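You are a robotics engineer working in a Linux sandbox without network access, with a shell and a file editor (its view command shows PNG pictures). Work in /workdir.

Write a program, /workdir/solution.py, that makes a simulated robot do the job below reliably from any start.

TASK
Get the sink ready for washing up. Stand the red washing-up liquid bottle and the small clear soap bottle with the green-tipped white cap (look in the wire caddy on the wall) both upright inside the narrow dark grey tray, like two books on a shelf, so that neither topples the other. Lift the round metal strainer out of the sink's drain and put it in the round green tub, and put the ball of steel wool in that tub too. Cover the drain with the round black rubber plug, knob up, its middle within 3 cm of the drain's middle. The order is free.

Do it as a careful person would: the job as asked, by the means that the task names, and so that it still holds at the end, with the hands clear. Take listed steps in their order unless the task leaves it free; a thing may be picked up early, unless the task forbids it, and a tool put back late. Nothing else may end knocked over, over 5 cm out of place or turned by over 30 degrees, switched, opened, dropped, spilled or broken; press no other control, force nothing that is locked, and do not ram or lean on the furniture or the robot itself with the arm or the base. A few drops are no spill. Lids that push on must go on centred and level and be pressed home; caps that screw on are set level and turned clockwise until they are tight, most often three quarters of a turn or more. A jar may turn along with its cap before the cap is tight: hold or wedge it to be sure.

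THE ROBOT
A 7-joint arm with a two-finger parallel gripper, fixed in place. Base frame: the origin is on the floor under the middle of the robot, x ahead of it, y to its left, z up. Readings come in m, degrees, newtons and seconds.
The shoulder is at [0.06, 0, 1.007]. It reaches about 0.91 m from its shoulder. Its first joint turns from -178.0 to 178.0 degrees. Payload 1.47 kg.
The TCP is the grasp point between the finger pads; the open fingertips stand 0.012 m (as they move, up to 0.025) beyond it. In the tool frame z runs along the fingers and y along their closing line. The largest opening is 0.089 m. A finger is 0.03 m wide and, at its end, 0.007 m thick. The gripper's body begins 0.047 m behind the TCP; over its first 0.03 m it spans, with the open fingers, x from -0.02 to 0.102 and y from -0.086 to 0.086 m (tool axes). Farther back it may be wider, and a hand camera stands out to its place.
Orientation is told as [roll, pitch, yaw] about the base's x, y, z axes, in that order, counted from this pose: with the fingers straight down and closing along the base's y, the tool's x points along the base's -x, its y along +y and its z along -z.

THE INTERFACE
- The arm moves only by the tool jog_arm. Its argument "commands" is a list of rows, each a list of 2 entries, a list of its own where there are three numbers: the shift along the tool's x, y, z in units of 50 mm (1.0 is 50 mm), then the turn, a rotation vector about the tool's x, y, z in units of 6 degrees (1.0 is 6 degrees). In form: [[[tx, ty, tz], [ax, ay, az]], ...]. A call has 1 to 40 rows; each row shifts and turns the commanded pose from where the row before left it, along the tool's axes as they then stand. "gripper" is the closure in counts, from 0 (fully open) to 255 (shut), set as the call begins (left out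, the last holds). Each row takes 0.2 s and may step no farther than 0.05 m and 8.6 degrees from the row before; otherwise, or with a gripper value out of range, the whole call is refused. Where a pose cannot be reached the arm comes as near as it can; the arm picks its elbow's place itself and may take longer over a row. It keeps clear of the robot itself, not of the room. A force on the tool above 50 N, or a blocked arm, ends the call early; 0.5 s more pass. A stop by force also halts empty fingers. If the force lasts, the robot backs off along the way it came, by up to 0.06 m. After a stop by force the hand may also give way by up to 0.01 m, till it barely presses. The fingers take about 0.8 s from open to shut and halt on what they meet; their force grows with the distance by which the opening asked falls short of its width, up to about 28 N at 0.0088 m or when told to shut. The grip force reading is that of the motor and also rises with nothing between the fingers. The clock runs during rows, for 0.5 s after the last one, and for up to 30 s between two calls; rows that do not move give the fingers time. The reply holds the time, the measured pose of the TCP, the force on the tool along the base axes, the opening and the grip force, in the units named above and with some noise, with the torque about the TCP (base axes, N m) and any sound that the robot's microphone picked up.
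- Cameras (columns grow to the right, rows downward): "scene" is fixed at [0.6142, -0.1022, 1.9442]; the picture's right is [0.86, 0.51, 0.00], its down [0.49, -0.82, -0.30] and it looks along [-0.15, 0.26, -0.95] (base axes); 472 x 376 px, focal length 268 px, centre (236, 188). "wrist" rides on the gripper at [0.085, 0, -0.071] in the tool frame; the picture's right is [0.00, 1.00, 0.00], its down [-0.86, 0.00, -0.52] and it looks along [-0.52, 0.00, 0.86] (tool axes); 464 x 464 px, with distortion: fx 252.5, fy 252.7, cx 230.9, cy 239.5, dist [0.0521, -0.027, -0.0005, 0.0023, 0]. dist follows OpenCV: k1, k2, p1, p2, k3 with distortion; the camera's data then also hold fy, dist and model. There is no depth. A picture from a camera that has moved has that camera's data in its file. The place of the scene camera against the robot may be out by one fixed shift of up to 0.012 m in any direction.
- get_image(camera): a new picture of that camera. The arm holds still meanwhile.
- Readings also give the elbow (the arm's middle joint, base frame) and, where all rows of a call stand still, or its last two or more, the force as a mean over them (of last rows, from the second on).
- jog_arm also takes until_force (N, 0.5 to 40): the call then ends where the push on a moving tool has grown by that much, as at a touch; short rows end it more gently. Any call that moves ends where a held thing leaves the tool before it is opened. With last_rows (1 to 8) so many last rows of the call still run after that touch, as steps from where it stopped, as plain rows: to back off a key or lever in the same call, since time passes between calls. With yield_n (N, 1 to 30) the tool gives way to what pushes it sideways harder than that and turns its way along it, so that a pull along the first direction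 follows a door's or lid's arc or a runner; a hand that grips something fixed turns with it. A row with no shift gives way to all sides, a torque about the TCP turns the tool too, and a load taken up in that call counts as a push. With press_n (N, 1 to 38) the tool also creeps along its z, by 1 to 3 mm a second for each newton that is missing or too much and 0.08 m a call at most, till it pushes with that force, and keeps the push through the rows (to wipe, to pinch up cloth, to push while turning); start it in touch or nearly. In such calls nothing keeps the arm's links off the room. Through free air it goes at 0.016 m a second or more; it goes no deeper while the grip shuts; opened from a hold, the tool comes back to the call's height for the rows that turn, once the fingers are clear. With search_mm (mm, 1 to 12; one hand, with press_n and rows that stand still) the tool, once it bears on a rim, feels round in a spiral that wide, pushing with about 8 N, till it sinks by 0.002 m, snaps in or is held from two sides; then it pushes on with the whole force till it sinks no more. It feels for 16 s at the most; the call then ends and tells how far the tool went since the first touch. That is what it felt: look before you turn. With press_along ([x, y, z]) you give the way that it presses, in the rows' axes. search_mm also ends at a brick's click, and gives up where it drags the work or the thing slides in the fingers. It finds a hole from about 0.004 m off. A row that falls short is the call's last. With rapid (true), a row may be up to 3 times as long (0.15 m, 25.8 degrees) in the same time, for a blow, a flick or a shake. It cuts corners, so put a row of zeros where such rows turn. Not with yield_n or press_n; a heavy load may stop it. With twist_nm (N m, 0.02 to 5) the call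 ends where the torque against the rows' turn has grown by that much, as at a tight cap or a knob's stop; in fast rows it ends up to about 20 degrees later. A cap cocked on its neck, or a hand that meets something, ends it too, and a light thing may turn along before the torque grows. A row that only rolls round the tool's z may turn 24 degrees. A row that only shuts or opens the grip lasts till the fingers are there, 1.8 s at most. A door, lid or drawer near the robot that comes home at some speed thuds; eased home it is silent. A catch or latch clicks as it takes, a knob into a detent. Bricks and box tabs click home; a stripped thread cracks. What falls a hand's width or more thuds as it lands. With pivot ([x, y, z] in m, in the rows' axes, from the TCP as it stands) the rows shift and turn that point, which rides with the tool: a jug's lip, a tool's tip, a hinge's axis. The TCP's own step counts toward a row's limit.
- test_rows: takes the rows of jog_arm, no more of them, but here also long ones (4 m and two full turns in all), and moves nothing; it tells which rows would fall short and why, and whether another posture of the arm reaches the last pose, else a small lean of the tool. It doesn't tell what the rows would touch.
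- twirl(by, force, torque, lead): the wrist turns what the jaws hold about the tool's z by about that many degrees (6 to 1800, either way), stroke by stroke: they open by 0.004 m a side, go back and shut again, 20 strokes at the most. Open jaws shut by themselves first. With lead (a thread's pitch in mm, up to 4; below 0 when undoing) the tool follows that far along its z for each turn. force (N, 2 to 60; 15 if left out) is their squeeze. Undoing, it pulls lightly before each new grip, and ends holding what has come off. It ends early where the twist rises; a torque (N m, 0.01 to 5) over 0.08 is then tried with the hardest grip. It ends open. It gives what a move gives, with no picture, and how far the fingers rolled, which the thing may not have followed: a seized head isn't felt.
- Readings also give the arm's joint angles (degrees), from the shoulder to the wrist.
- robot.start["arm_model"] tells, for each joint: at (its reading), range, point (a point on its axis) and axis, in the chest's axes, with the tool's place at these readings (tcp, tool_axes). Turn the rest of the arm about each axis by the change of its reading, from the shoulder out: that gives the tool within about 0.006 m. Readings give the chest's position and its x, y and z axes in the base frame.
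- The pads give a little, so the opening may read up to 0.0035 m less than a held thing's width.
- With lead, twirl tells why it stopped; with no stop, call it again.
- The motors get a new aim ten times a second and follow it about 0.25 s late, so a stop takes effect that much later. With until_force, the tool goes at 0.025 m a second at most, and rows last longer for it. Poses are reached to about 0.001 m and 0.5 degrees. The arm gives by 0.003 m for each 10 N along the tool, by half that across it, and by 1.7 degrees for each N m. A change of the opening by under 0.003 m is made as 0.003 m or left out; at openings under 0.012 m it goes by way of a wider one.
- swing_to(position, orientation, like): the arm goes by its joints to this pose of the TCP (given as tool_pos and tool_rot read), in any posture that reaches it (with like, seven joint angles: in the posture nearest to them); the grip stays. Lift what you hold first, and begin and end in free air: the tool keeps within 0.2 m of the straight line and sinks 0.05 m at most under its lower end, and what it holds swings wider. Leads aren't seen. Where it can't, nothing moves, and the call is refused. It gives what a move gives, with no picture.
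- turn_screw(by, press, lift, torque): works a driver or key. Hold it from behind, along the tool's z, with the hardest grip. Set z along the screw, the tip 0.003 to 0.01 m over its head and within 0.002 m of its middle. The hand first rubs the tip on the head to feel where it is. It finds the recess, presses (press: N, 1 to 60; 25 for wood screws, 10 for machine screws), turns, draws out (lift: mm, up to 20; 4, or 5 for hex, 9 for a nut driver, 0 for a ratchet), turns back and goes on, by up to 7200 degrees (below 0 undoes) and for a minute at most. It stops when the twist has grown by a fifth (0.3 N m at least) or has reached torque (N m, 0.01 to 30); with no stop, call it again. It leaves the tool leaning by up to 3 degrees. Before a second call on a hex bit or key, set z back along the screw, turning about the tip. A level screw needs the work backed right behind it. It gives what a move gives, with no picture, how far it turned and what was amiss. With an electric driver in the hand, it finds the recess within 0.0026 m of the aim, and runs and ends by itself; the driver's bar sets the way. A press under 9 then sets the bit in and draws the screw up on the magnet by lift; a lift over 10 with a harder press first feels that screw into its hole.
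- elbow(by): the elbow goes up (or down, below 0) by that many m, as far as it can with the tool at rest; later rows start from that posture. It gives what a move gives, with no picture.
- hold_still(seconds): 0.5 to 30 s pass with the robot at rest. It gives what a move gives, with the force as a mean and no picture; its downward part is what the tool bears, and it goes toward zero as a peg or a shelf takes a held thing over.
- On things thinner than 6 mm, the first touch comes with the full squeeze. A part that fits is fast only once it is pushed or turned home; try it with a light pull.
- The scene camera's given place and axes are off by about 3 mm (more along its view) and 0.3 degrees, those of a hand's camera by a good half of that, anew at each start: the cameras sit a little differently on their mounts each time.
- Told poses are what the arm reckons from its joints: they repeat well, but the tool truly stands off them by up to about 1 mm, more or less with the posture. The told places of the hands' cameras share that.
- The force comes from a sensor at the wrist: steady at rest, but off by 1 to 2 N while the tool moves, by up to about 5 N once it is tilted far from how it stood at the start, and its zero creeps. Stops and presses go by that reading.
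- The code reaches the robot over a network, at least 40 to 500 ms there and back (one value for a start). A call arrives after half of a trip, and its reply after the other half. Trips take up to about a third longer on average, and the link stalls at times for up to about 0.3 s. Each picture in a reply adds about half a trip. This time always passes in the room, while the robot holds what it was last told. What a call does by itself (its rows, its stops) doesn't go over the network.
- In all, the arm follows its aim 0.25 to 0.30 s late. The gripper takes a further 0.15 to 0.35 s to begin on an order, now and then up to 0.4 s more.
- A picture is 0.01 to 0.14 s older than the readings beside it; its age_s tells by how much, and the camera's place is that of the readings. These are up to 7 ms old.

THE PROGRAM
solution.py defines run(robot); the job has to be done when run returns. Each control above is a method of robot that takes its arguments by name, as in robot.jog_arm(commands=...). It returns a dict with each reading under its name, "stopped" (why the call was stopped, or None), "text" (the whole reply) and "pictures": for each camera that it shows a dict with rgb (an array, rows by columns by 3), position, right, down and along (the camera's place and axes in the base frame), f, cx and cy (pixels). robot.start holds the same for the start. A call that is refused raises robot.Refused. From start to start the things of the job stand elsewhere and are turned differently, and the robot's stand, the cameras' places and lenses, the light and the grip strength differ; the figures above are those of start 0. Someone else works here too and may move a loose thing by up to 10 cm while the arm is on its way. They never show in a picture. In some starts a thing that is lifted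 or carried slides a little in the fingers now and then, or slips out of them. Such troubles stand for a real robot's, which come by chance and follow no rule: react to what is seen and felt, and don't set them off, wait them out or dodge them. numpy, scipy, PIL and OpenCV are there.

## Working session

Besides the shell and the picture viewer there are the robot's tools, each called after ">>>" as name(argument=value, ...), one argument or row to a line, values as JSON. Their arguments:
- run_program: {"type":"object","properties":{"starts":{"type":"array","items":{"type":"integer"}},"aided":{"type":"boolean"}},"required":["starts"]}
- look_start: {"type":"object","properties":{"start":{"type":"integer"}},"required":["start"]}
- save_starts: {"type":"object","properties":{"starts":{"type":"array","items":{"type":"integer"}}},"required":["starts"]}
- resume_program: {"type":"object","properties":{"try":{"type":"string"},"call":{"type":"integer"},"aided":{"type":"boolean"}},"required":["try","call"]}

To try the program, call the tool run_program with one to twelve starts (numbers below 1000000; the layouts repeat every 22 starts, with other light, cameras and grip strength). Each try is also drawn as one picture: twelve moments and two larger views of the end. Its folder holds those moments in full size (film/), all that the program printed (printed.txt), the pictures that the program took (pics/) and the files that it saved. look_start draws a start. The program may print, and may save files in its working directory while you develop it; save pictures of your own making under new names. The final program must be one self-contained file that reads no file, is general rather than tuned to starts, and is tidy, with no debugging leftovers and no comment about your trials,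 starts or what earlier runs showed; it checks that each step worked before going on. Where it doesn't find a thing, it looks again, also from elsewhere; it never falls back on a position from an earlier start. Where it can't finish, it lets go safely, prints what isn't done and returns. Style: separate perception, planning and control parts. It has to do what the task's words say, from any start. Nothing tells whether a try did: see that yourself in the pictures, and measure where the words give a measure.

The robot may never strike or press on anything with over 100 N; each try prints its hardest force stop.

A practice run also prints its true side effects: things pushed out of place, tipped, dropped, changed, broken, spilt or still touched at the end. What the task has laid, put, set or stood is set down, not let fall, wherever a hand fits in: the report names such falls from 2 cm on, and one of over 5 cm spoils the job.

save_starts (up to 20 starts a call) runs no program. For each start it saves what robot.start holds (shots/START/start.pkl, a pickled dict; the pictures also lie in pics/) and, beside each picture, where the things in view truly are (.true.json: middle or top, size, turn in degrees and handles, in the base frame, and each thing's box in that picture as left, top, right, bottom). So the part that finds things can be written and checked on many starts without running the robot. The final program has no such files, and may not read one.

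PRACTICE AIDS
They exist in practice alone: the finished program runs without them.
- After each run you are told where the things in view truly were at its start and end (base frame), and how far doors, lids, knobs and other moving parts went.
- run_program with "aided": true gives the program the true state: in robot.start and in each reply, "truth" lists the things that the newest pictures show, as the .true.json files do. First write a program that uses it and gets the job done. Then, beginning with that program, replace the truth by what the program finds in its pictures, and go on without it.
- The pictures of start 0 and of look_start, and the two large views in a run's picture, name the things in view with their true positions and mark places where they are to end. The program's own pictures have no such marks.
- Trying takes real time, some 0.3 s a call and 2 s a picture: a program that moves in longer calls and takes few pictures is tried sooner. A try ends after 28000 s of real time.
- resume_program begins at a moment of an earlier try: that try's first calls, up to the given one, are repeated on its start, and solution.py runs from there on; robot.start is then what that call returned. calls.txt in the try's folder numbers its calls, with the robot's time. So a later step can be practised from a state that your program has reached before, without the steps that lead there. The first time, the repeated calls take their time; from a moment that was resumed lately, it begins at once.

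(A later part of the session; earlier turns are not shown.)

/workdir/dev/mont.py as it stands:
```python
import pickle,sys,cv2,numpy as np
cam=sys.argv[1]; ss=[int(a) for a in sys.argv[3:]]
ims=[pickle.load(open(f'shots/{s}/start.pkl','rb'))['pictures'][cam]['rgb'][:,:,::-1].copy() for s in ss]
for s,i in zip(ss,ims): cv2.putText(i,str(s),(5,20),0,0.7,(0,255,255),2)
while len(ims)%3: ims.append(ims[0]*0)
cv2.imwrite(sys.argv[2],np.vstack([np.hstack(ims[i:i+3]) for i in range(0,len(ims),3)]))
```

View /workdir/view/a.png

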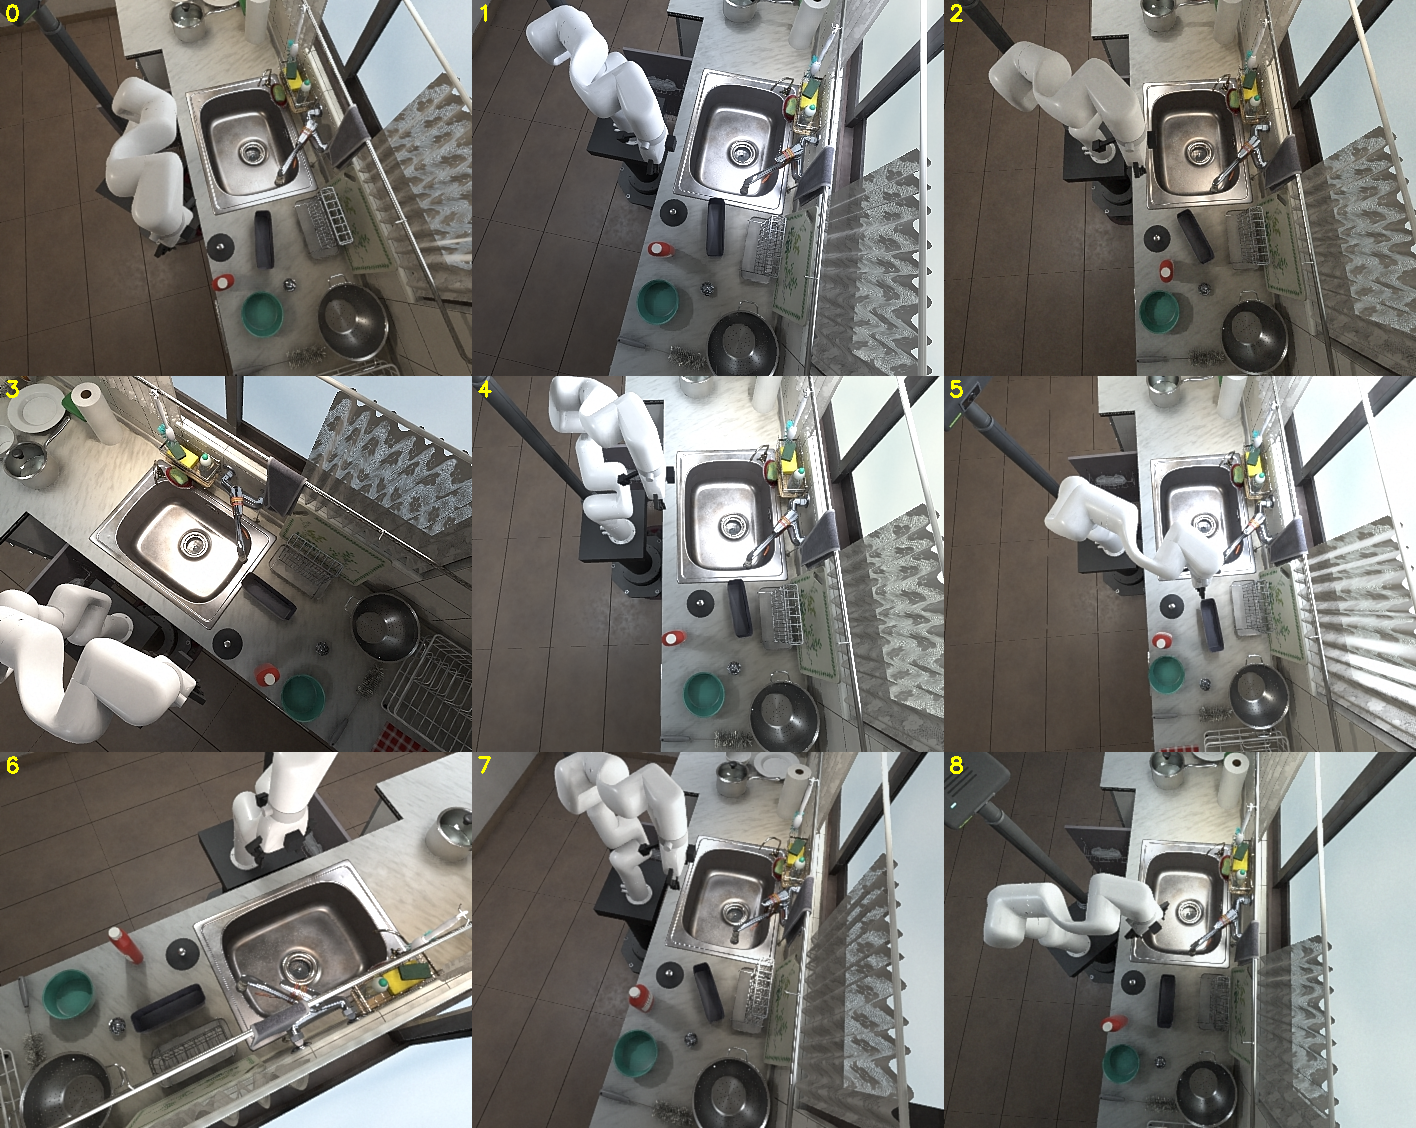

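View /workdir/view/b.png

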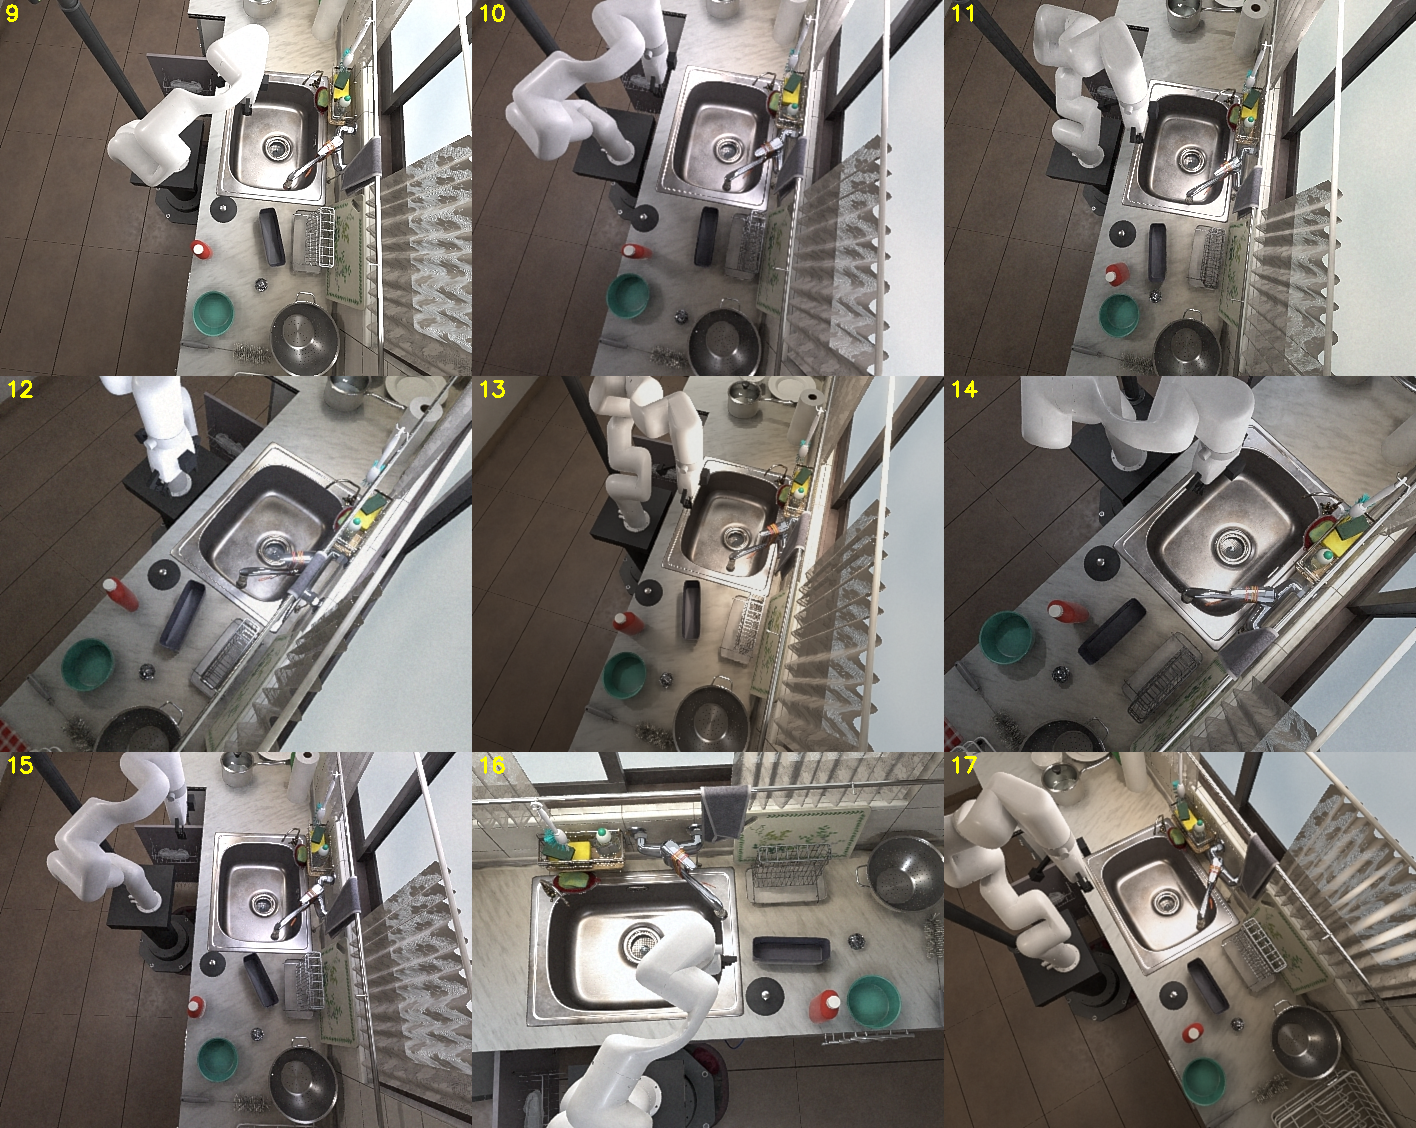

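```bash
cd /workdir; cat > dev/tab2.py <<'E'
import json,pickle,numpy as np,glob
for s in range(40):
    t={}
    for c in ['scene','wrist']:
        for x in json.load(open(f'shots/{s}/pics/000_{c}.true.json'))['things']: t[x['name']]=x
    known=['washing-up liquid bottle','dish soap bottle','drain strainer','small plastic tub','steel scourer','sink plug','plug hole','cap of the red washing-up liquid bottle']
    print(s,[(n,x.get('centre',x.get('top')),x.get('size'),x.get('yaw')) if 'size' in x else x for n,x in t.items() if n not in known])
E
python3 dev/tab2.py
python3 - <<'E'
import pickle,cv2
im=pickle.load(open('/workdir/shots/16/start.pkl','rb'))['pictures']['scene']['rgb'][:,:,::-1]
cv2.imwrite('/workdir/view/a.png',cv2.resize(im[0:290],None,fx=3,fy=3,interpolation=cv2.INTER_CUBIC))
E
python3 dev/mont.py wrist view/b.png 1 4 8 9 10 14
```

```text
0 [('door tray', [0.648, 0.053, 0.824], [0.155, 0.046], -58.0), ('storage tray', [0.648, 0.053, 0.861], [0.224, 0.067, 0.082], -58.0)]
1 [('door tray', [0.536, -0.378, 0.824], [0.155, 0.046], 99.0), {'name': 'rubber band end', 'centre': [0.679, -0.184, 0.985], 'corners': [[0.691, -0.163, 0.98], [0.691, -0.163, 0.98], [0.668, -0.201, 0.992], [0.668, -0.201, 0.988]], 'top_z': 0.994, 'box': [251, 369, 273, 375]}, ('storage tray', [0.536, -0.378, 0.861], [0.224, 0.067, 0.082], 99.0), {'name': 'swivel spout', 'centre': [0.676, -0.157, 0.958], 'handles': [[0.655, -0.173, 0.983]], 'moves': 'turns', 'axis': [0.0, 0.0, 1.0], 'pivot': [0.76, -0.081, 0.97], 'now': 41.0, 'shut_open': [41.0, 0.0], 'box': [232, 302, 317, 389]}, {'name': 'rubber band', 'centre': [0.727, -0.11, 1.025], 'corners': [[0.741, -0.122, 1.081], [0.717, -0.095, 1.081], [0.716, -0.102, 0.972], [0.736, -0.122, 1.004]], 'top_z': 1.089, 'box': [291, 373, 320, 428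]}]
2 [('door tray', [0.475, -0.449, 0.824], [0.155, 0.046], 114.0), {'name': 'rubber band end', 'centre': [0.629, -0.234, 0.985], 'corners': [[0.641, -0.213, 0.98], [0.641, -0.213, 0.98], [0.618, -0.251, 0.992], [0.618, -0.251, 0.988]], 'top_z': 0.994, 'box': [222, 321, 243, 327]}, {'name': 'rubber band', 'centre': [0.677, -0.16, 1.025], 'corners': [[0.691, -0.172, 1.081], [0.667, -0.145, 1.081], [0.666, -0.152, 0.972], [0.686, -0.172, 1.004]], 'top_z': 1.089, 'box': [261, 328, 285, 399]}, {'name': 'microfibre towel', 'centre': [0.73, -0.277, 1.189], 'corners': [[0.744, -0.33, 1.072], [0.743, -0.221, 1.033], [0.72, -0.222, 1.301], [0.72, -0.33, 1.299]], 'top_z': 1.309, 'own_corners': [[0.743, -0.221, 1.033], [0.744, -0.33, 1.072], [0.718, -0.318, 1.079], [0.717, -0.247, 1.063]], 'lies_open': 0.06, 'box': [173, 378, 240, 447]}, {'name': 'swivel spout', 'centre': [0.626, -0.207, 0.958], 'handles': [[0.605, -0.223, 0.983]], 'moves': 'turns', 'axis': [0.0, 0.0, 1.0], 'pivot': [0.71, -0.131, 0.97], 'now': 41.0, 'shut_open': [41.0, 0.0], 'box': [208, 264, 285, 344]}]
3 [('door tray', [0.51, -0.423, 0.824], [0.155, 0.046], -93.0)]
4 [('door tray', [0.578, -0.382, 0.824], [0.155, 0.046], -83.0), {'name': 'rubber band', 'centre': [0.733, -0.105, 1.024], 'corners': [[0.748, -0.117, 1.079], [0.723, -0.088, 1.079], [0.721, -0.093, 0.998], [0.743, -0.118, 1.002]], 'top_z': 1.088, 'box': [186, 374, 203, 430]}, {'name': 'rubber band end', 'centre': [0.679, -0.184, 0.985], 'corners': [[0.691, -0.163, 0.98], [0.691, -0.163, 0.98], [0.668, -0.201, 0.992], [0.668, -0.201, 0.988]], 'top_z': 0.994, 'box': [139, 372, 165, 378]}, {'name': 'swivel spout', 'centre': [0.676, -0.157, 0.958], 'handles': [[0.655, -0.173, 0.983]], 'moves': 'turns', 'axis': [0.0, 0.0, 1.0], 'pivot': [0.76, -0.081, 0.97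], 'now': 41.0, 'shut_open': [41.0, 0.0], 'box': [130, 306, 218, 392]}]
5 [('door tray', [0.502, -0.432, 0.824], [0.155, 0.046], -85.0), {'name': 'rubber band end', 'centre': [0.629, -0.134, 0.985], 'corners': [[0.641, -0.113, 0.98], [0.641, -0.113, 0.98], [0.618, -0.151, 0.992], [0.618, -0.151, 0.988]], 'top_z': 0.994, 'box': [299, 314, 325, 323]}, {'name': 'microfibre towel', 'centre': [0.73, -0.177, 1.189], 'corners': [[0.744, -0.23, 1.072], [0.743, -0.121, 1.033], [0.72, -0.122, 1.301], [0.72, -0.23, 1.299]], 'top_z': 1.309, 'own_corners': [[0.743, -0.121, 1.033], [0.744, -0.23, 1.072], [0.718, -0.218, 1.079], [0.717, -0.147, 1.063]], 'lies_open': 0.06, 'box': [255, 392, 324, 423]}, {'name': 'swivel spout', 'centre': [0.626, -0.107, 0.958], 'handles': [[0.605, -0.123, 0.983]], 'moves': 'turns', 'axis': [0.0, 0.0, 1.0], 'pivot': [0.71, -0.031, 0.97], 'now': 41.0, 'shut_open': [41.0, 0.0], 'box': [268, 235, 331, 320]}, {'name': 'mixer lever', 'centre': [0.7, -0.04, 1.071], 'handles': [[0.648, -0.085, 1.087]], 'moves': 'turns', 'axis': [-0.66, 0.75, 0.0], 'pivot': [0.71, -0.031, 1.058], 'now': -0.0, 'shut_open': [0.0, 24.0]}, ('wire utensil holder', [0.672, -0.372, 0.935], [0.248, 0.132, 0.231], -90.0), ('storage tray', [0.502, -0.432, 0.861], [0.224, 0.067, 0.082], -85.0), ('cutting board', [0.778, -0.4, 0.949], [0.37, 0.26, 0.009], -90.0)]
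6 [('door tray', [0.531, -0.489, 0.824], [0.155, 0.046], 91.0), {'name': 'rubber band', 'centre': [0.683, -0.155, 1.024], 'corners': [[0.698, -0.167, 1.079], [0.673, -0.138, 1.079], [0.671, -0.143, 0.998], [0.693, -0.168, 1.002]], 'top_z': 1.088, 'box': [179, 312, 200, 388]}, {'name': 'mixer lever', 'centre': [0.7, -0.14, 1.071], 'handles': [[0.648, -0.185, 1.087]], 'moves': 'turns', 'axis': [-0.66, 0.75, 0.0], 'pivot': [0.71, -0.131, 1.058], 'now': -0.0, 'shut_open': [0.0, 24.0], 'box': [150, 362, 218, 394]}, {'name': 'hot-cold swing of the mixer lever', 'centre': [0.71, -0.131, 1.051], 'handles': [[0.653, -0.18, 1.087]], 'moves': 'turns', 'axis': [0.0, 0.0, 1.0], 'pivot': [0.71, -0.131, 1.05], 'now': 41.0, 'shut_open': [41.0, -41.0], 'box': [191, 360, 219, 371]}]
7 [('door tray', [0.509, -0.439, 0.824], [0.155, 0.046], 119.0), {'name': 'rubber band end', 'centre': [0.629, -0.184, 0.985], 'corners': [[0.641, -0.163, 0.98], [0.641, -0.163, 0.98], [0.618, -0.201, 0.992], [0.618, -0.201, 0.988]], 'top_z': 0.994, 'box': [215, 321, 238, 326]}, {'name': 'rubber band', 'centre': [0.68, -0.107, 1.025], 'corners': [[0.694, -0.119, 1.079], [0.67, -0.092, 1.079], [0.669, -0.096, 0.998], [0.689, -0.121, 1.003]], 'top_z': 1.089, 'box': [260, 328, 289, 408]}, {'name': 'swivel spout', 'centre': [0.626, -0.157, 0.958], 'handles': [[0.605, -0.173, 0.983]], 'moves': 'turns', 'axis': [0.0, 0.0, 1.0], 'pivot': [0.71, -0.081, 0.97], 'now': 41.0, 'shut_open': [41.0, 0.0], 'box': [199, 258, 285, 344]}, {'name': 'microfibre towel', 'centre': [0.73, -0.227, 1.189], 'corners': [[0.744, -0.28, 1.072], [0.743, -0.171, 1.033], [0.72, -0.172, 1.301], [0.72, -0.28, 1.299]], 'top_z': 1.309, 'own_corners': [[0.743, -0.171, 1.033], [0.744, -0.28, 1.072], [0.718, -0.268, 1.079], [0.717, -0.197, 1.063]],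 'lies_open': 0.06, 'box': [163, 383, 235, 442]}]
8 [('door tray', [0.566, 0.17, 0.824], [0.155, 0.046], -45.0), {'name': 'rubber band end', 'centre': [0.503, 0.456, 0.985], 'corners': [[0.497, 0.48, 0.98], [0.497, 0.48, 0.98], [0.508, 0.436, 0.992], [0.509, 0.437, 0.988]], 'top_z': 0.994, 'box': [322, 278, 353, 292]}, {'name': 'rubber band', 'centre': [0.486, 0.546, 1.025], 'corners': [[0.504, 0.548, 1.079], [0.467, 0.55, 1.079], [0.47, 0.547, 0.998], [0.502, 0.544, 1.003]], 'top_z': 1.089, 'box': [392, 258, 478, 349]}, {'name': 'swivel spout', 'centre': [0.482, 0.473, 0.958], 'handles': [[0.479, 0.447, 0.983]], 'moves': 'turns', 'axis': [0.0, 0.0, 1.0], 'pivot': [0.488, 0.586, 0.97], 'now': 41.0, 'shut_open': [41.0, 0.0], 'box': [270, 231, 433, 280]}, {'name': 'microfibre towel', 'centre': [0.606, 0.497, 1.189], 'corners': [[0.653, 0.469, 1.072], [0.575, 0.546, 1.033], [0.56, 0.529, 1.301], [0.636, 0.453, 1.299]], 'top_z': 1.309, 'own_corners': [[0.575, 0.546, 1.033], [0.653, 0.469, 1.072], [0.626, 0.46, 1.079], [0.575, 0.51, 1.063]], 'lies_open': 0.06, 'box': [346, 395, 387, 441]}]
9 [('door tray', [0.522, -0.324, 0.824], [0.155, 0.046], 105.0), {'name': 'rubber band', 'centre': [0.683, -0.005, 1.024], 'corners': [[0.698, -0.017, 1.079], [0.673, 0.012, 1.079], [0.671, 0.007, 0.998], [0.693, -0.018, 1.002]], 'top_z': 1.088, 'box': [146, 349, 174, 429]}, {'name': 'mixer lever', 'centre': [0.7, 0.01, 1.071], 'handles': [[0.648, -0.035, 1.087]], 'moves': 'turns', 'axis': [-0.66, 0.75, 0.0], 'pivot': [0.71, 0.019, 1.058], 'now': -0.0, 'shut_open': [0.0, 24.0], 'box': [158, 419, 192, 429]}, {'name': 'swivel spout', 'centre': [0.626, -0.057, 0.958], 'handles': [[0.605, -0.073, 0.983]], 'moves': 'turns', 'axis': [0.0, 0.0, 1.0], 'pivot': [0.71, 0.019, 0.97], 'now': 41.0, 'shut_open':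 [41.0, 0.0], 'box': [69, 267, 193, 370]}]
10 [('door tray', [0.527, -0.318, 0.824], [0.155, 0.046], -88.0), {'name': 'rubber band', 'centre': [0.683, -0.005, 1.024], 'corners': [[0.698, -0.017, 1.079], [0.673, 0.012, 1.079], [0.671, 0.007, 0.998], [0.693, -0.018, 1.002]], 'top_z': 1.088, 'box': [155, 362, 179, 446]}, {'name': 'mixer lever', 'centre': [0.7, 0.01, 1.071], 'handles': [[0.648, -0.035, 1.087]], 'moves': 'turns', 'axis': [-0.66, 0.75, 0.0], 'pivot': [0.71, 0.019, 1.058], 'now': -0.0, 'shut_open': [0.0, 24.0], 'box': [122, 424, 195, 446]}, {'name': 'rubber band end', 'centre': [0.629, -0.084, 0.985], 'corners': [[0.641, -0.063, 0.98], [0.641, -0.063, 0.98], [0.618, -0.101, 0.992], [0.618, -0.101, 0.988]], 'top_z': 0.994, 'box': [126, 361, 138, 364]}]
11 [('door tray', [0.479, -0.387, 0.824], [0.155, 0.046], 100.0), {'name': 'rubber band', 'centre': [0.683, -0.055, 1.024], 'corners': [[0.698, -0.067, 1.079], [0.673, -0.038, 1.079], [0.671, -0.043, 0.998], [0.693, -0.068, 1.002]], 'top_z': 1.088, 'box': [208, 310, 227, 385]}, {'name': 'mixer lever', 'centre': [0.7, -0.04, 1.071], 'handles': [[0.648, -0.085, 1.087]], 'moves': 'turns', 'axis': [-0.66, 0.75, 0.0], 'pivot': [0.71, -0.031, 1.058], 'now': -0.0, 'shut_open': [0.0, 24.0], 'box': [181, 359, 245, 391]}, {'name': 'rubber band end', 'centre': [0.629, -0.134, 0.985], 'corners': [[0.641, -0.113, 0.98], [0.641, -0.113, 0.98], [0.618, -0.151, 0.992], [0.618, -0.151, 0.988]], 'top_z': 0.994, 'box': [159, 300, 185, 306]}]
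12 [('door tray', [0.485, -0.406, 0.824], [0.155, 0.046], -74.0), {'name': 'rubber band end', 'centre': [0.629, -0.184, 0.985], 'corners': [[0.641, -0.163, 0.98], [0.641, -0.163, 0.98], [0.618, -0.201, 0.992], [0.618, -0.201, 0.988]], 'top_z': 0.994, 'box': [220, 317, 243, 324]}, {'name': 'rubber band', 'centre': [0.677, -0.11, 1.025], 'corners': [[0.691, -0.122, 1.081], [0.667, -0.095, 1.081], [0.666, -0.102, 0.972], [0.686, -0.122, 1.004]], 'top_z': 1.089, 'box': [261, 325, 288, 399]}, {'name': 'microfibre towel', 'centre': [0.73, -0.227, 1.189], 'corners': [[0.744, -0.28, 1.072], [0.743, -0.171, 1.033], [0.72, -0.172, 1.301], [0.72, -0.28, 1.299]], 'top_z': 1.309, 'own_corners': [[0.743, -0.171, 1.033], [0.744, -0.28, 1.072], [0.718, -0.268, 1.079], [0.717, -0.197, 1.063]], 'lies_open': 0.06, 'box': [171, 377, 239, 433]}, {'name': 'swivel spout', 'centre': [0.626, -0.157, 0.958], 'handles': [[0.605, -0.173, 0.983]], 'moves': 'turns', 'axis': [0.0, 0.0, 1.0], 'pivot': [0.71, -0.081, 0.97], 'now': 41.0, 'shut_open': [41.0, 0.0], 'box': [205, 258, 286, 340]}]
13 [('door tray', [0.471, -0.367, 0.824], [0.155, 0.046], 107.0), {'name': 'rubber band end', 'centre': [0.629, -0.133, 0.985], 'corners': [[0.641, -0.113, 0.98], [0.641, -0.113, 0.98], [0.618, -0.151, 0.992], [0.618, -0.151, 0.988]], 'top_z': 0.994, 'box': [167, 333, 197, 340]}, {'name': 'rubber band', 'centre': [0.683, -0.055, 1.024], 'corners': [[0.698, -0.067, 1.079], [0.673, -0.038, 1.079], [0.671, -0.043, 0.998], [0.693, -0.068, 1.002]], 'top_z': 1.088, 'box': [223, 341, 247, 436]}, {'name': 'swivel spout', 'centre': [0.626, -0.107, 0.958], 'handles': [[0.605, -0.123, 0.983]], 'moves': 'turns', 'axis': [0.0, 0.0, 1.0], 'pivot': [0.71, -0.031, 0.97], 'now': 41.0, 'shut_open': [41.0, 0.0], 'box': [150, 260, 254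, 359]}]
14 [('door tray', [0.486, -0.436, 0.824], [0.155, 0.046], 89.0), {'name': 'mixer lever', 'centre': [0.7, -0.09, 1.071], 'handles': [[0.648, -0.135, 1.087]], 'moves': 'turns', 'axis': [-0.66, 0.75, 0.0], 'pivot': [0.71, -0.081, 1.058], 'now': -0.0, 'shut_open': [0.0, 24.0], 'box': [110, 381, 187, 418]}, {'name': 'rubber band', 'centre': [0.683, -0.105, 1.024], 'corners': [[0.698, -0.117, 1.079], [0.673, -0.088, 1.079], [0.671, -0.093, 0.998], [0.693, -0.118, 1.002]], 'top_z': 1.088, 'box': [137, 318, 170, 412]}, {'name': 'hot-cold swing of the mixer lever', 'centre': [0.71, -0.081, 1.051], 'handles': [[0.653, -0.13, 1.087]], 'moves': 'turns', 'axis': [0.0, 0.0, 1.0], 'pivot': [0.71, -0.081, 1.05], 'now': 41.0, 'shut_open': [41.0, -41.0], 'box': [153, 376, 188, 393]}]
15 [('door tray', [0.608, -0.4, 0.824], [0.155, 0.046], -65.0)]
16 [('door tray', [0.456, -0.461, 0.824], [0.155, 0.046], -94.0), {'name': 'rubber band end', 'centre': [0.629, -0.233, 0.985], 'corners': [[0.641, -0.213, 0.98], [0.641, -0.213, 0.98], [0.618, -0.251, 0.992], [0.618, -0.251, 0.988]], 'top_z': 0.994, 'box': [194, 332, 220, 339]}, {'name': 'rubber band', 'centre': [0.68, -0.157, 1.025], 'corners': [[0.694, -0.169, 1.079], [0.67, -0.142, 1.079], [0.669, -0.146, 0.998], [0.689, -0.17, 1.003]], 'top_z': 1.089, 'box': [244, 339, 269, 428]}, {'name': 'swivel spout', 'centre': [0.626, -0.207, 0.958], 'handles': [[0.605, -0.223, 0.983]], 'moves': 'turns', 'axis': [0.0, 0.0, 1.0], 'pivot': [0.71, -0.131, 0.97], 'now': 41.0, 'shut_open': [41.0, 0.0], 'box': [180, 265, 271, 356]}, {'name': 'mixer lever', 'centre': [0.7, -0.139, 1.071], 'handles': [[0.648, -0.185, 1.087]], 'moves': 'turns', 'axis': [-0.66, 0.75, 0.0], 'pivot': [0.71, -0.131, 1.058], 'now': -0.0, 'shut_open': [0.0, 24.0], 'box': [225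, 400, 287, 433]}]
17 [('door tray', [0.52, -0.43, 0.824], [0.155, 0.046], -90.0)]
18 [('door tray', [0.422, -0.398, 0.824], [0.155, 0.046], 90.0), {'name': 'rubber band', 'centre': [0.683, -0.105, 1.024], 'corners': [[0.698, -0.117, 1.079], [0.673, -0.088, 1.079], [0.671, -0.093, 0.998], [0.693, -0.118, 1.002]], 'top_z': 1.088, 'box': [214, 318, 234, 397]}, {'name': 'mixer lever', 'centre': [0.7, -0.09, 1.071], 'handles': [[0.648, -0.135, 1.087]], 'moves': 'turns', 'axis': [-0.66, 0.75, 0.0], 'pivot': [0.71, -0.081, 1.058], 'now': -0.0, 'shut_open': [0.0, 24.0], 'box': [189, 372, 253, 404]}, {'name': 'rubber band end', 'centre': [0.629, -0.184, 0.985], 'corners': [[0.641, -0.163, 0.98], [0.641, -0.163, 0.98], [0.618, -0.201, 0.992], [0.618, -0.201, 0.988]], 'top_z': 0.994, 'box': [165, 309, 191, 316]}]
19 [('door tray', [0.507, -0.41, 0.825], [0.155, 0.046], 115.0), {'name': 'rubber band end', 'centre': [0.629, -0.234, 0.985], 'corners': [[0.641, -0.213, 0.98], [0.641, -0.213, 0.98], [0.618, -0.251, 0.992], [0.618, -0.251, 0.988]], 'top_z': 0.994, 'box': [189, 322, 211, 328]}, {'name': 'rubber band', 'centre': [0.68, -0.157, 1.025], 'corners': [[0.694, -0.169, 1.079], [0.67, -0.142, 1.079], [0.669, -0.146, 0.998], [0.689, -0.171, 1.003]], 'top_z': 1.089, 'box': [232, 329, 250, 399]}, {'name': 'mixer lever', 'centre': [0.7, -0.14, 1.071], 'handles': [[0.648, -0.185, 1.087]], 'moves': 'turns', 'axis': [-0.66, 0.75, 0.0], 'pivot': [0.71, -0.131, 1.058], 'now': -0.0, 'shut_open': [0.0, 24.0], 'box': [213, 378, 267, 405]}, {'name': 'swivel spout', 'centre': [0.626, -0.207, 0.958], 'handles': [[0.605, -0.223, 0.983]], 'moves': 'turns', 'axis': [0.0, 0.0, 1.0], 'pivot': [0.71, -0.131, 0.97], 'now': 41.0, 'shut_open': [41.0, 0.0], 'box': [177, 265, 255, 345]}]
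20 [('door tray', [0.483, -0.351, 0.824], [0.155, 0.046], -101.0), {'name': 'mixer lever', 'centre': [0.7, -0.04, 1.071], 'handles': [[0.648, -0.085, 1.087]], 'moves': 'turns', 'axis': [-0.66, 0.75, 0.0], 'pivot': [0.71, -0.031, 1.058], 'now': -0.0, 'shut_open': [0.0, 24.0], 'box': [154, 352, 222, 386]}, {'name': 'rubber band', 'centre': [0.683, -0.055, 1.024], 'corners': [[0.698, -0.067, 1.079], [0.673, -0.038, 1.079], [0.671, -0.043, 0.998], [0.693, -0.068, 1.002]], 'top_z': 1.088, 'box': [182, 305, 203, 379]}, {'name': 'hot-cold swing of the mixer lever', 'centre': [0.71, -0.031, 1.051], 'handles': [[0.653, -0.08, 1.087]], 'moves': 'turns', 'axis': [0.0, 0.0, 1.0], 'pivot': [0.71, -0.031, 1.05], 'now': 41.0, 'shut_open': [41.0, -41.0], 'box': [197, 351, 222, 362]}]
21 [('door tray', [0.63, -0.416, 0.824], [0.155, 0.046], 86.0)]
22 [('door tray', [0.648, 0.053, 0.824], [0.155, 0.046], -58.0)]
23 [('door tray', [0.536, -0.378, 0.824], [0.155, 0.046], 99.0), ('dish brush', [0.756, 0.189, 1.222], [0.045, 0.028, 0.214], -90.0), {'name': 'mixer lever', 'centre': [0.75, -0.09, 1.071], 'handles': [[0.698, -0.135, 1.087]], 'moves': 'turns', 'axis': [-0.66, 0.75, 0.0], 'pivot': [0.76, -0.081, 1.058], 'now': -0.0, 'shut_open': [0.0, 24.0], 'box': [106, 391, 157, 421]}, {'name': 'rubber band', 'centre': [0.733, -0.105, 1.024], 'corners': [[0.748, -0.117, 1.079], [0.723, -0.088, 1.079], [0.721, -0.093, 0.998], [0.743, -0.118, 1.002]], 'top_z': 1.088, 'box': [113, 336, 145, 417]}]
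24 [('door tray', [0.475, -0.449, 0.824], [0.155, 0.046], 114.0)]
25 [('door tray', [0.51, -0.423, 0.824], [0.155, 0.046], -93.0), {'name': 'rubber band end', 'centre': [0.629, -0.234, 0.985], 'corners': [[0.641, -0.213, 0.98], [0.641, -0.213, 0.98], [0.618, -0.251, 0.992], [0.618, -0.251, 0.988]], 'top_z': 0.994, 'box': [244, 332, 262, 338]}]
26 [('door tray', [0.578, -0.382, 0.824], [0.155, 0.046], -83.0), {'name': 'rubber band', 'centre': [0.733, -0.105, 1.024], 'corners': [[0.748, -0.117, 1.079], [0.723, -0.088, 1.079], [0.721, -0.093, 0.998], [0.743, -0.118, 1.002]], 'top_z': 1.088, 'box': [169, 364, 192, 442]}, {'name': 'rubber band end', 'centre': [0.679, -0.184, 0.985], 'corners': [[0.691, -0.163, 0.98], [0.691, -0.163, 0.98], [0.668, -0.201, 0.992], [0.668, -0.201, 0.988]], 'top_z': 0.994, 'box': [119, 361, 149, 367]}, {'name': 'swivel spout', 'centre': [0.676, -0.157, 0.958], 'handles': [[0.655, -0.173, 0.983]], 'moves': 'turns', 'axis': [0.0, 0.0, 1.0], 'pivot': [0.76, -0.081, 0.97], 'now': 41.0, 'shut_open': [41.0, 0.0], 'box': [119, 288, 209, 384]}]
27 [('door tray', [0.502, -0.432, 0.824], [0.155, 0.046], -85.0)]
28 [('door tray', [0.531, -0.489, 0.824], [0.155, 0.046], 91.0), ('dish brush', [0.706, 0.139, 1.222], [0.045, 0.028, 0.214], -90.0), {'name': 'mixer lever', 'centre': [0.7, -0.139, 1.071], 'handles': [[0.648, -0.185, 1.087]], 'moves': 'turns', 'axis': [-0.66, 0.75, 0.0], 'pivot': [0.71, -0.131, 1.058], 'now': -0.0, 'shut_open': [0.0, 24.0], 'box': [79, 412, 141, 449]}, {'name': 'rubber band', 'centre': [0.683, -0.155, 1.024], 'corners': [[0.698, -0.167, 1.079], [0.673, -0.138, 1.079], [0.671, -0.143, 0.998], [0.693, -0.168, 1.002]], 'top_z': 1.088, 'box': [85, 355, 128, 446]}, {'name': 'hot-cold swing of the mixer lever', 'centre': [0.71, -0.131,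 1.051], 'handles': [[0.653, -0.18, 1.087]], 'moves': 'turns', 'axis': [0.0, 0.0, 1.0], 'pivot': [0.71, -0.131, 1.05], 'now': 41.0, 'shut_open': [41.0, -41.0], 'box': [106, 406, 143, 424]}, ('soap bottle cap', [0.745, 0.05, 1.051], [0.032, 0.031, 0.035], -90.0)]
29 [('door tray', [0.509, -0.439, 0.824], [0.155, 0.046], 119.0), {'name': 'rubber band end', 'centre': [0.629, -0.184, 0.985], 'corners': [[0.641, -0.163, 0.98], [0.641, -0.163, 0.98], [0.618, -0.201, 0.992], [0.618, -0.201, 0.988]], 'top_z': 0.994, 'box': [258, 335, 277, 341]}, {'name': 'microfibre towel', 'centre': [0.73, -0.227, 1.189], 'corners': [[0.744, -0.28, 1.072], [0.743, -0.171, 1.033], [0.72, -0.172, 1.301], [0.72, -0.28, 1.299]], 'top_z': 1.309, 'own_corners': [[0.743, -0.171, 1.033], [0.744, -0.28, 1.072], [0.718, -0.268, 1.079], [0.717, -0.197, 1.063]], 'lies_open': 0.06, 'box': [215, 391, 278, 437]}, {'name': 'swivel spout', 'centre': [0.626, -0.157, 0.958], 'handles': [[0.605, -0.173, 0.983]], 'moves': 'turns', 'axis': [0.0, 0.0, 1.0], 'pivot': [0.71, -0.081, 0.97], 'now': 41.0, 'shut_open': [41.0, 0.0], 'box': [239, 277, 316, 359]}, {'name': 'rubber band', 'centre': [0.669, -0.117, 1.025], 'corners': [[0.679, -0.13, 1.081], [0.658, -0.105, 1.076], [0.658, -0.105, 1.081], [0.679, -0.13, 1.076]], 'top_z': 1.09, 'box': [291, 339, 322, 413]}]
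30 [('door tray', [0.566, 0.17, 0.824], [0.155, 0.046], -45.0), {'name': 'rubber band end', 'centre': [0.503, 0.456, 0.985], 'corners': [[0.497, 0.48, 0.98], [0.497, 0.48, 0.98], [0.508, 0.436, 0.992], [0.509, 0.437, 0.988]], 'top_z': 0.994, 'box': [392, 256, 420, 268]}, {'name': 'microfibre towel', 'centre': [0.606, 0.497, 1.189], 'corners': [[0.653, 0.469, 1.072], [0.575, 0.546, 1.033], [0.56, 0.529, 1.301], [0.636, 0.453, 1.299]], 'top_z': 1.309, 'own_corners': [[0.575, 0.546, 1.033], [0.653, 0.469, 1.072], [0.626, 0.46, 1.079], [0.575, 0.51, 1.063]], 'lies_open': 0.06, 'box': [413, 316, 478, 418]}, {'name': 'swivel spout', 'centre': [0.482, 0.473, 0.958], 'handles': [[0.479, 0.447, 0.983]], 'moves': 'turns', 'axis': [0.0, 0.0, 1.0], 'pivot': [0.488, 0.586, 0.97], 'now': 41.0, 'shut_open': [41.0, 0.0], 'box': [333, 216, 478, 257]}, {'name': 'rubber band', 'centre': [0.485, 0.543, 1.025], 'corners': [[0.503, 0.544, 1.081], [0.468, 0.546, 1.081], [0.472, 0.541, 0.972], [0.5, 0.54, 1.004]], 'top_z': 1.089, 'box': [451, 239, 478, 274]}]
31 [('door tray', [0.522, -0.324, 0.824], [0.155, 0.046], 105.0), {'name': 'rubber band end', 'centre': [0.629, -0.084, 0.985], 'corners': [[0.641, -0.063, 0.98], [0.641, -0.063, 0.98], [0.618, -0.101, 0.992], [0.618, -0.101, 0.988]], 'top_z': 0.994, 'box': [258, 335, 281, 342]}, {'name': 'swivel spout', 'centre': [0.626, -0.057, 0.958], 'handles': [[0.605, -0.073, 0.983]], 'moves': 'turns', 'axis': [0.0, 0.0, 1.0], 'pivot': [0.71, 0.019, 0.97], 'now': 41.0, 'shut_open': [41.0, 0.0], 'box': [236, 265, 327, 362]}, {'name': 'rubber band', 'centre': [0.677, -0.01, 1.025], 'corners': [[0.691, -0.022, 1.081], [0.667, 0.005, 1.081], [0.666, -0.002, 0.972], [0.686, -0.022, 1.004]], 'top_z': 1.089, 'box': [300, 341, 345, 435]}, {'name': 'microfibre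 towel', 'centre': [0.73, -0.127, 1.189], 'corners': [[0.744, -0.18, 1.072], [0.743, -0.071, 1.033], [0.72, -0.072, 1.301], [0.72, -0.18, 1.299]], 'top_z': 1.309, 'own_corners': [[0.743, -0.071, 1.033], [0.744, -0.18, 1.072], [0.718, -0.168, 1.079], [0.717, -0.097, 1.063]], 'lies_open': 0.06, 'box': [207, 402, 281, 444]}]
32 [('door tray', [0.527, -0.318, 0.824], [0.155, 0.046], -88.0), {'name': 'rubber band end', 'centre': [0.629, -0.084, 0.985], 'corners': [[0.641, -0.063, 0.98], [0.641, -0.063, 0.98], [0.618, -0.101, 0.992], [0.618, -0.101, 0.988]], 'top_z': 0.994, 'box': [271, 313, 291, 319]}, {'name': 'microfibre towel', 'centre': [0.73, -0.127, 1.189], 'corners': [[0.744, -0.18, 1.072], [0.743, -0.071, 1.033], [0.72, -0.072, 1.301], [0.72, -0.18, 1.299]], 'top_z': 1.309, 'own_corners': [[0.743, -0.071, 1.033], [0.744, -0.18, 1.072], [0.718, -0.168, 1.079], [0.717, -0.097, 1.063]], 'lies_open': 0.06, 'box': [226, 372, 297, 433]}, {'name': 'rubber band', 'centre': [0.677, -0.01, 1.025], 'corners': [[0.691, -0.022, 1.081], [0.667, 0.005, 1.081], [0.666, -0.002, 0.972], [0.686, -0.022, 1.004]], 'top_z': 1.089, 'box': [307, 322, 347, 396]}, {'name': 'swivel spout', 'centre': [0.626, -0.057, 0.958], 'handles': [[0.605, -0.073, 0.983]], 'moves': 'turns', 'axis': [0.0, 0.0, 1.0], 'pivot': [0.71, 0.019, 0.97], 'now': 41.0, 'shut_open': [41.0, 0.0], 'box': [250, 253, 325, 340]}]
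33 [('door tray', [0.479, -0.387, 0.824], [0.155, 0.046], 100.0), {'name': 'rubber band', 'centre': [0.683, -0.055, 1.024], 'corners': [[0.698, -0.067, 1.079], [0.673, -0.038, 1.079], [0.671, -0.043, 0.998], [0.693, -0.068, 1.002]], 'top_z': 1.088, 'box': [189, 360, 208, 430]}, {'name': 'rubber band end', 'centre': [0.629, -0.134, 0.985], 'corners': [[0.641, -0.113, 0.98], [0.641, -0.113, 0.98], [0.618, -0.151, 0.992], [0.618, -0.151, 0.988]], 'top_z': 0.994, 'box': [139, 357, 167, 362]}, {'name': 'swivel spout', 'centre': [0.626, -0.107, 0.958], 'handles': [[0.605, -0.123, 0.983]], 'moves': 'turns', 'axis': [0.0, 0.0, 1.0], 'pivot': [0.71, -0.031, 0.97], 'now': 41.0, 'shut_open': [41.0, 0.0], 'box': [130, 287, 223, 380]}]
34 [('door tray', [0.485, -0.406, 0.824], [0.155, 0.046], -74.0), {'name': 'rubber band', 'centre': [0.683, -0.105, 1.024], 'corners': [[0.698, -0.117, 1.079], [0.673, -0.088, 1.079], [0.671, -0.093, 0.998], [0.693, -0.118, 1.002]], 'top_z': 1.088, 'box': [187, 319, 208, 402]}, {'name': 'mixer lever', 'centre': [0.7, -0.09, 1.071], 'handles': [[0.648, -0.135, 1.087]], 'moves': 'turns', 'axis': [-0.66, 0.75, 0.0], 'pivot': [0.71, -0.081, 1.058], 'now': -0.0, 'shut_open': [0.0, 24.0], 'box': [157, 375, 229, 407]}, {'name': 'rubber band end', 'centre': [0.629, -0.184, 0.985], 'corners': [[0.641, -0.163, 0.98], [0.641, -0.163, 0.98], [0.618, -0.201, 0.992], [0.618, -0.201, 0.988]], 'top_z': 0.994, 'box': [138, 310, 167, 317]}]
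35 [('door tray', [0.471, -0.367, 0.824], [0.155, 0.046], 107.0), {'name': 'rubber band end', 'centre': [0.629, -0.133, 0.985], 'corners': [[0.641, -0.113, 0.98], [0.641, -0.113, 0.98], [0.618, -0.151, 0.992], [0.618, -0.151, 0.988]], 'top_z': 0.994, 'box': [218, 318, 240, 325]}, {'name': 'rubber band', 'centre': [0.68, -0.057, 1.025], 'corners': [[0.694, -0.069, 1.079], [0.67, -0.042, 1.079], [0.669, -0.046, 0.998], [0.689, -0.07, 1.003]], 'top_z': 1.089, 'box': [260, 327, 288, 401]}, {'name': 'microfibre towel', 'centre': [0.73, -0.177, 1.189], 'corners': [[0.744, -0.23, 1.072], [0.743, -0.121, 1.033], [0.72, -0.122, 1.301], [0.72, -0.23, 1.299]], 'top_z': 1.309, 'own_corners': [[0.743, -0.121, 1.033], [0.744, -0.23, 1.072], [0.718, -0.218, 1.079], [0.717, -0.146, 1.063]], 'lies_open': 0.06, 'box': [169, 378, 237, 433]}, {'name': 'swivel spout', 'centre': [0.626, -0.107, 0.958], 'handles': [[0.605, -0.123, 0.983]], 'moves': 'turns', 'axis': [0.0, 0.0, 1.0], 'pivot': [0.71, -0.031, 0.97], 'now': 41.0, 'shut_open': [41.0, 0.0], 'box': [203, 258, 285, 341]}]
36 [('door tray', [0.486, -0.436, 0.824], [0.155, 0.046], 89.0), {'name': 'rubber band end', 'centre': [0.629, -0.183, 0.985], 'corners': [[0.641, -0.163, 0.98], [0.641, -0.163, 0.98], [0.618, -0.201, 0.992], [0.618, -0.201, 0.988]], 'top_z': 0.994, 'box': [195, 332, 218, 338]}, {'name': 'rubber band', 'centre': [0.68, -0.107, 1.025], 'corners': [[0.694, -0.119, 1.079], [0.67, -0.092, 1.079], [0.669, -0.096, 0.998], [0.689, -0.12, 1.003]], 'top_z': 1.089, 'box': [241, 339, 263, 421]}, {'name': 'swivel spout', 'centre': [0.626, -0.157, 0.958], 'handles': [[0.605, -0.173, 0.983]], 'moves': 'turns', 'axis': [0.0, 0.0, 1.0], 'pivot': [0.71, -0.081, 0.97], 'now': 41.0, 'shut_open': [41.0, 0.0], 'box': [182, 269, 266, 355]}]
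37 [('door tray', [0.608, -0.4, 0.824], [0.155, 0.046], -65.0), {'name': 'rubber band end', 'centre': [0.729, -0.184, 0.985], 'corners': [[0.741, -0.163, 0.98], [0.741, -0.163, 0.98], [0.718, -0.201, 0.992], [0.718, -0.201, 0.988]], 'top_z': 0.994, 'box': [183, 350, 211, 356]}, {'name': 'rubber band', 'centre': [0.783, -0.105, 1.024], 'corners': [[0.798, -0.117, 1.079], [0.773, -0.088, 1.079], [0.771, -0.093, 0.998], [0.793, -0.118, 1.002]], 'top_z': 1.088, 'box': [238, 356, 261, 423]}, {'name': 'swivel spout', 'centre': [0.726, -0.157, 0.958], 'handles': [[0.705, -0.173, 0.983]], 'moves': 'turns', 'axis': [0.0, 0.0, 1.0], 'pivot': [0.81, -0.081, 0.97], 'now': 41.0, 'shut_open': [41.0, 0.0], 'box': [168, 278, 265, 373]}]
38 [('door tray', [0.456, -0.461, 0.824], [0.155, 0.046], -94.0)]
39 [('door tray', [0.52, -0.43, 0.824], [0.155, 0.046], -90.0), ('storage tray', [0.52, -0.43, 0.861], [0.224, 0.067, 0.082], -90.0)]
```

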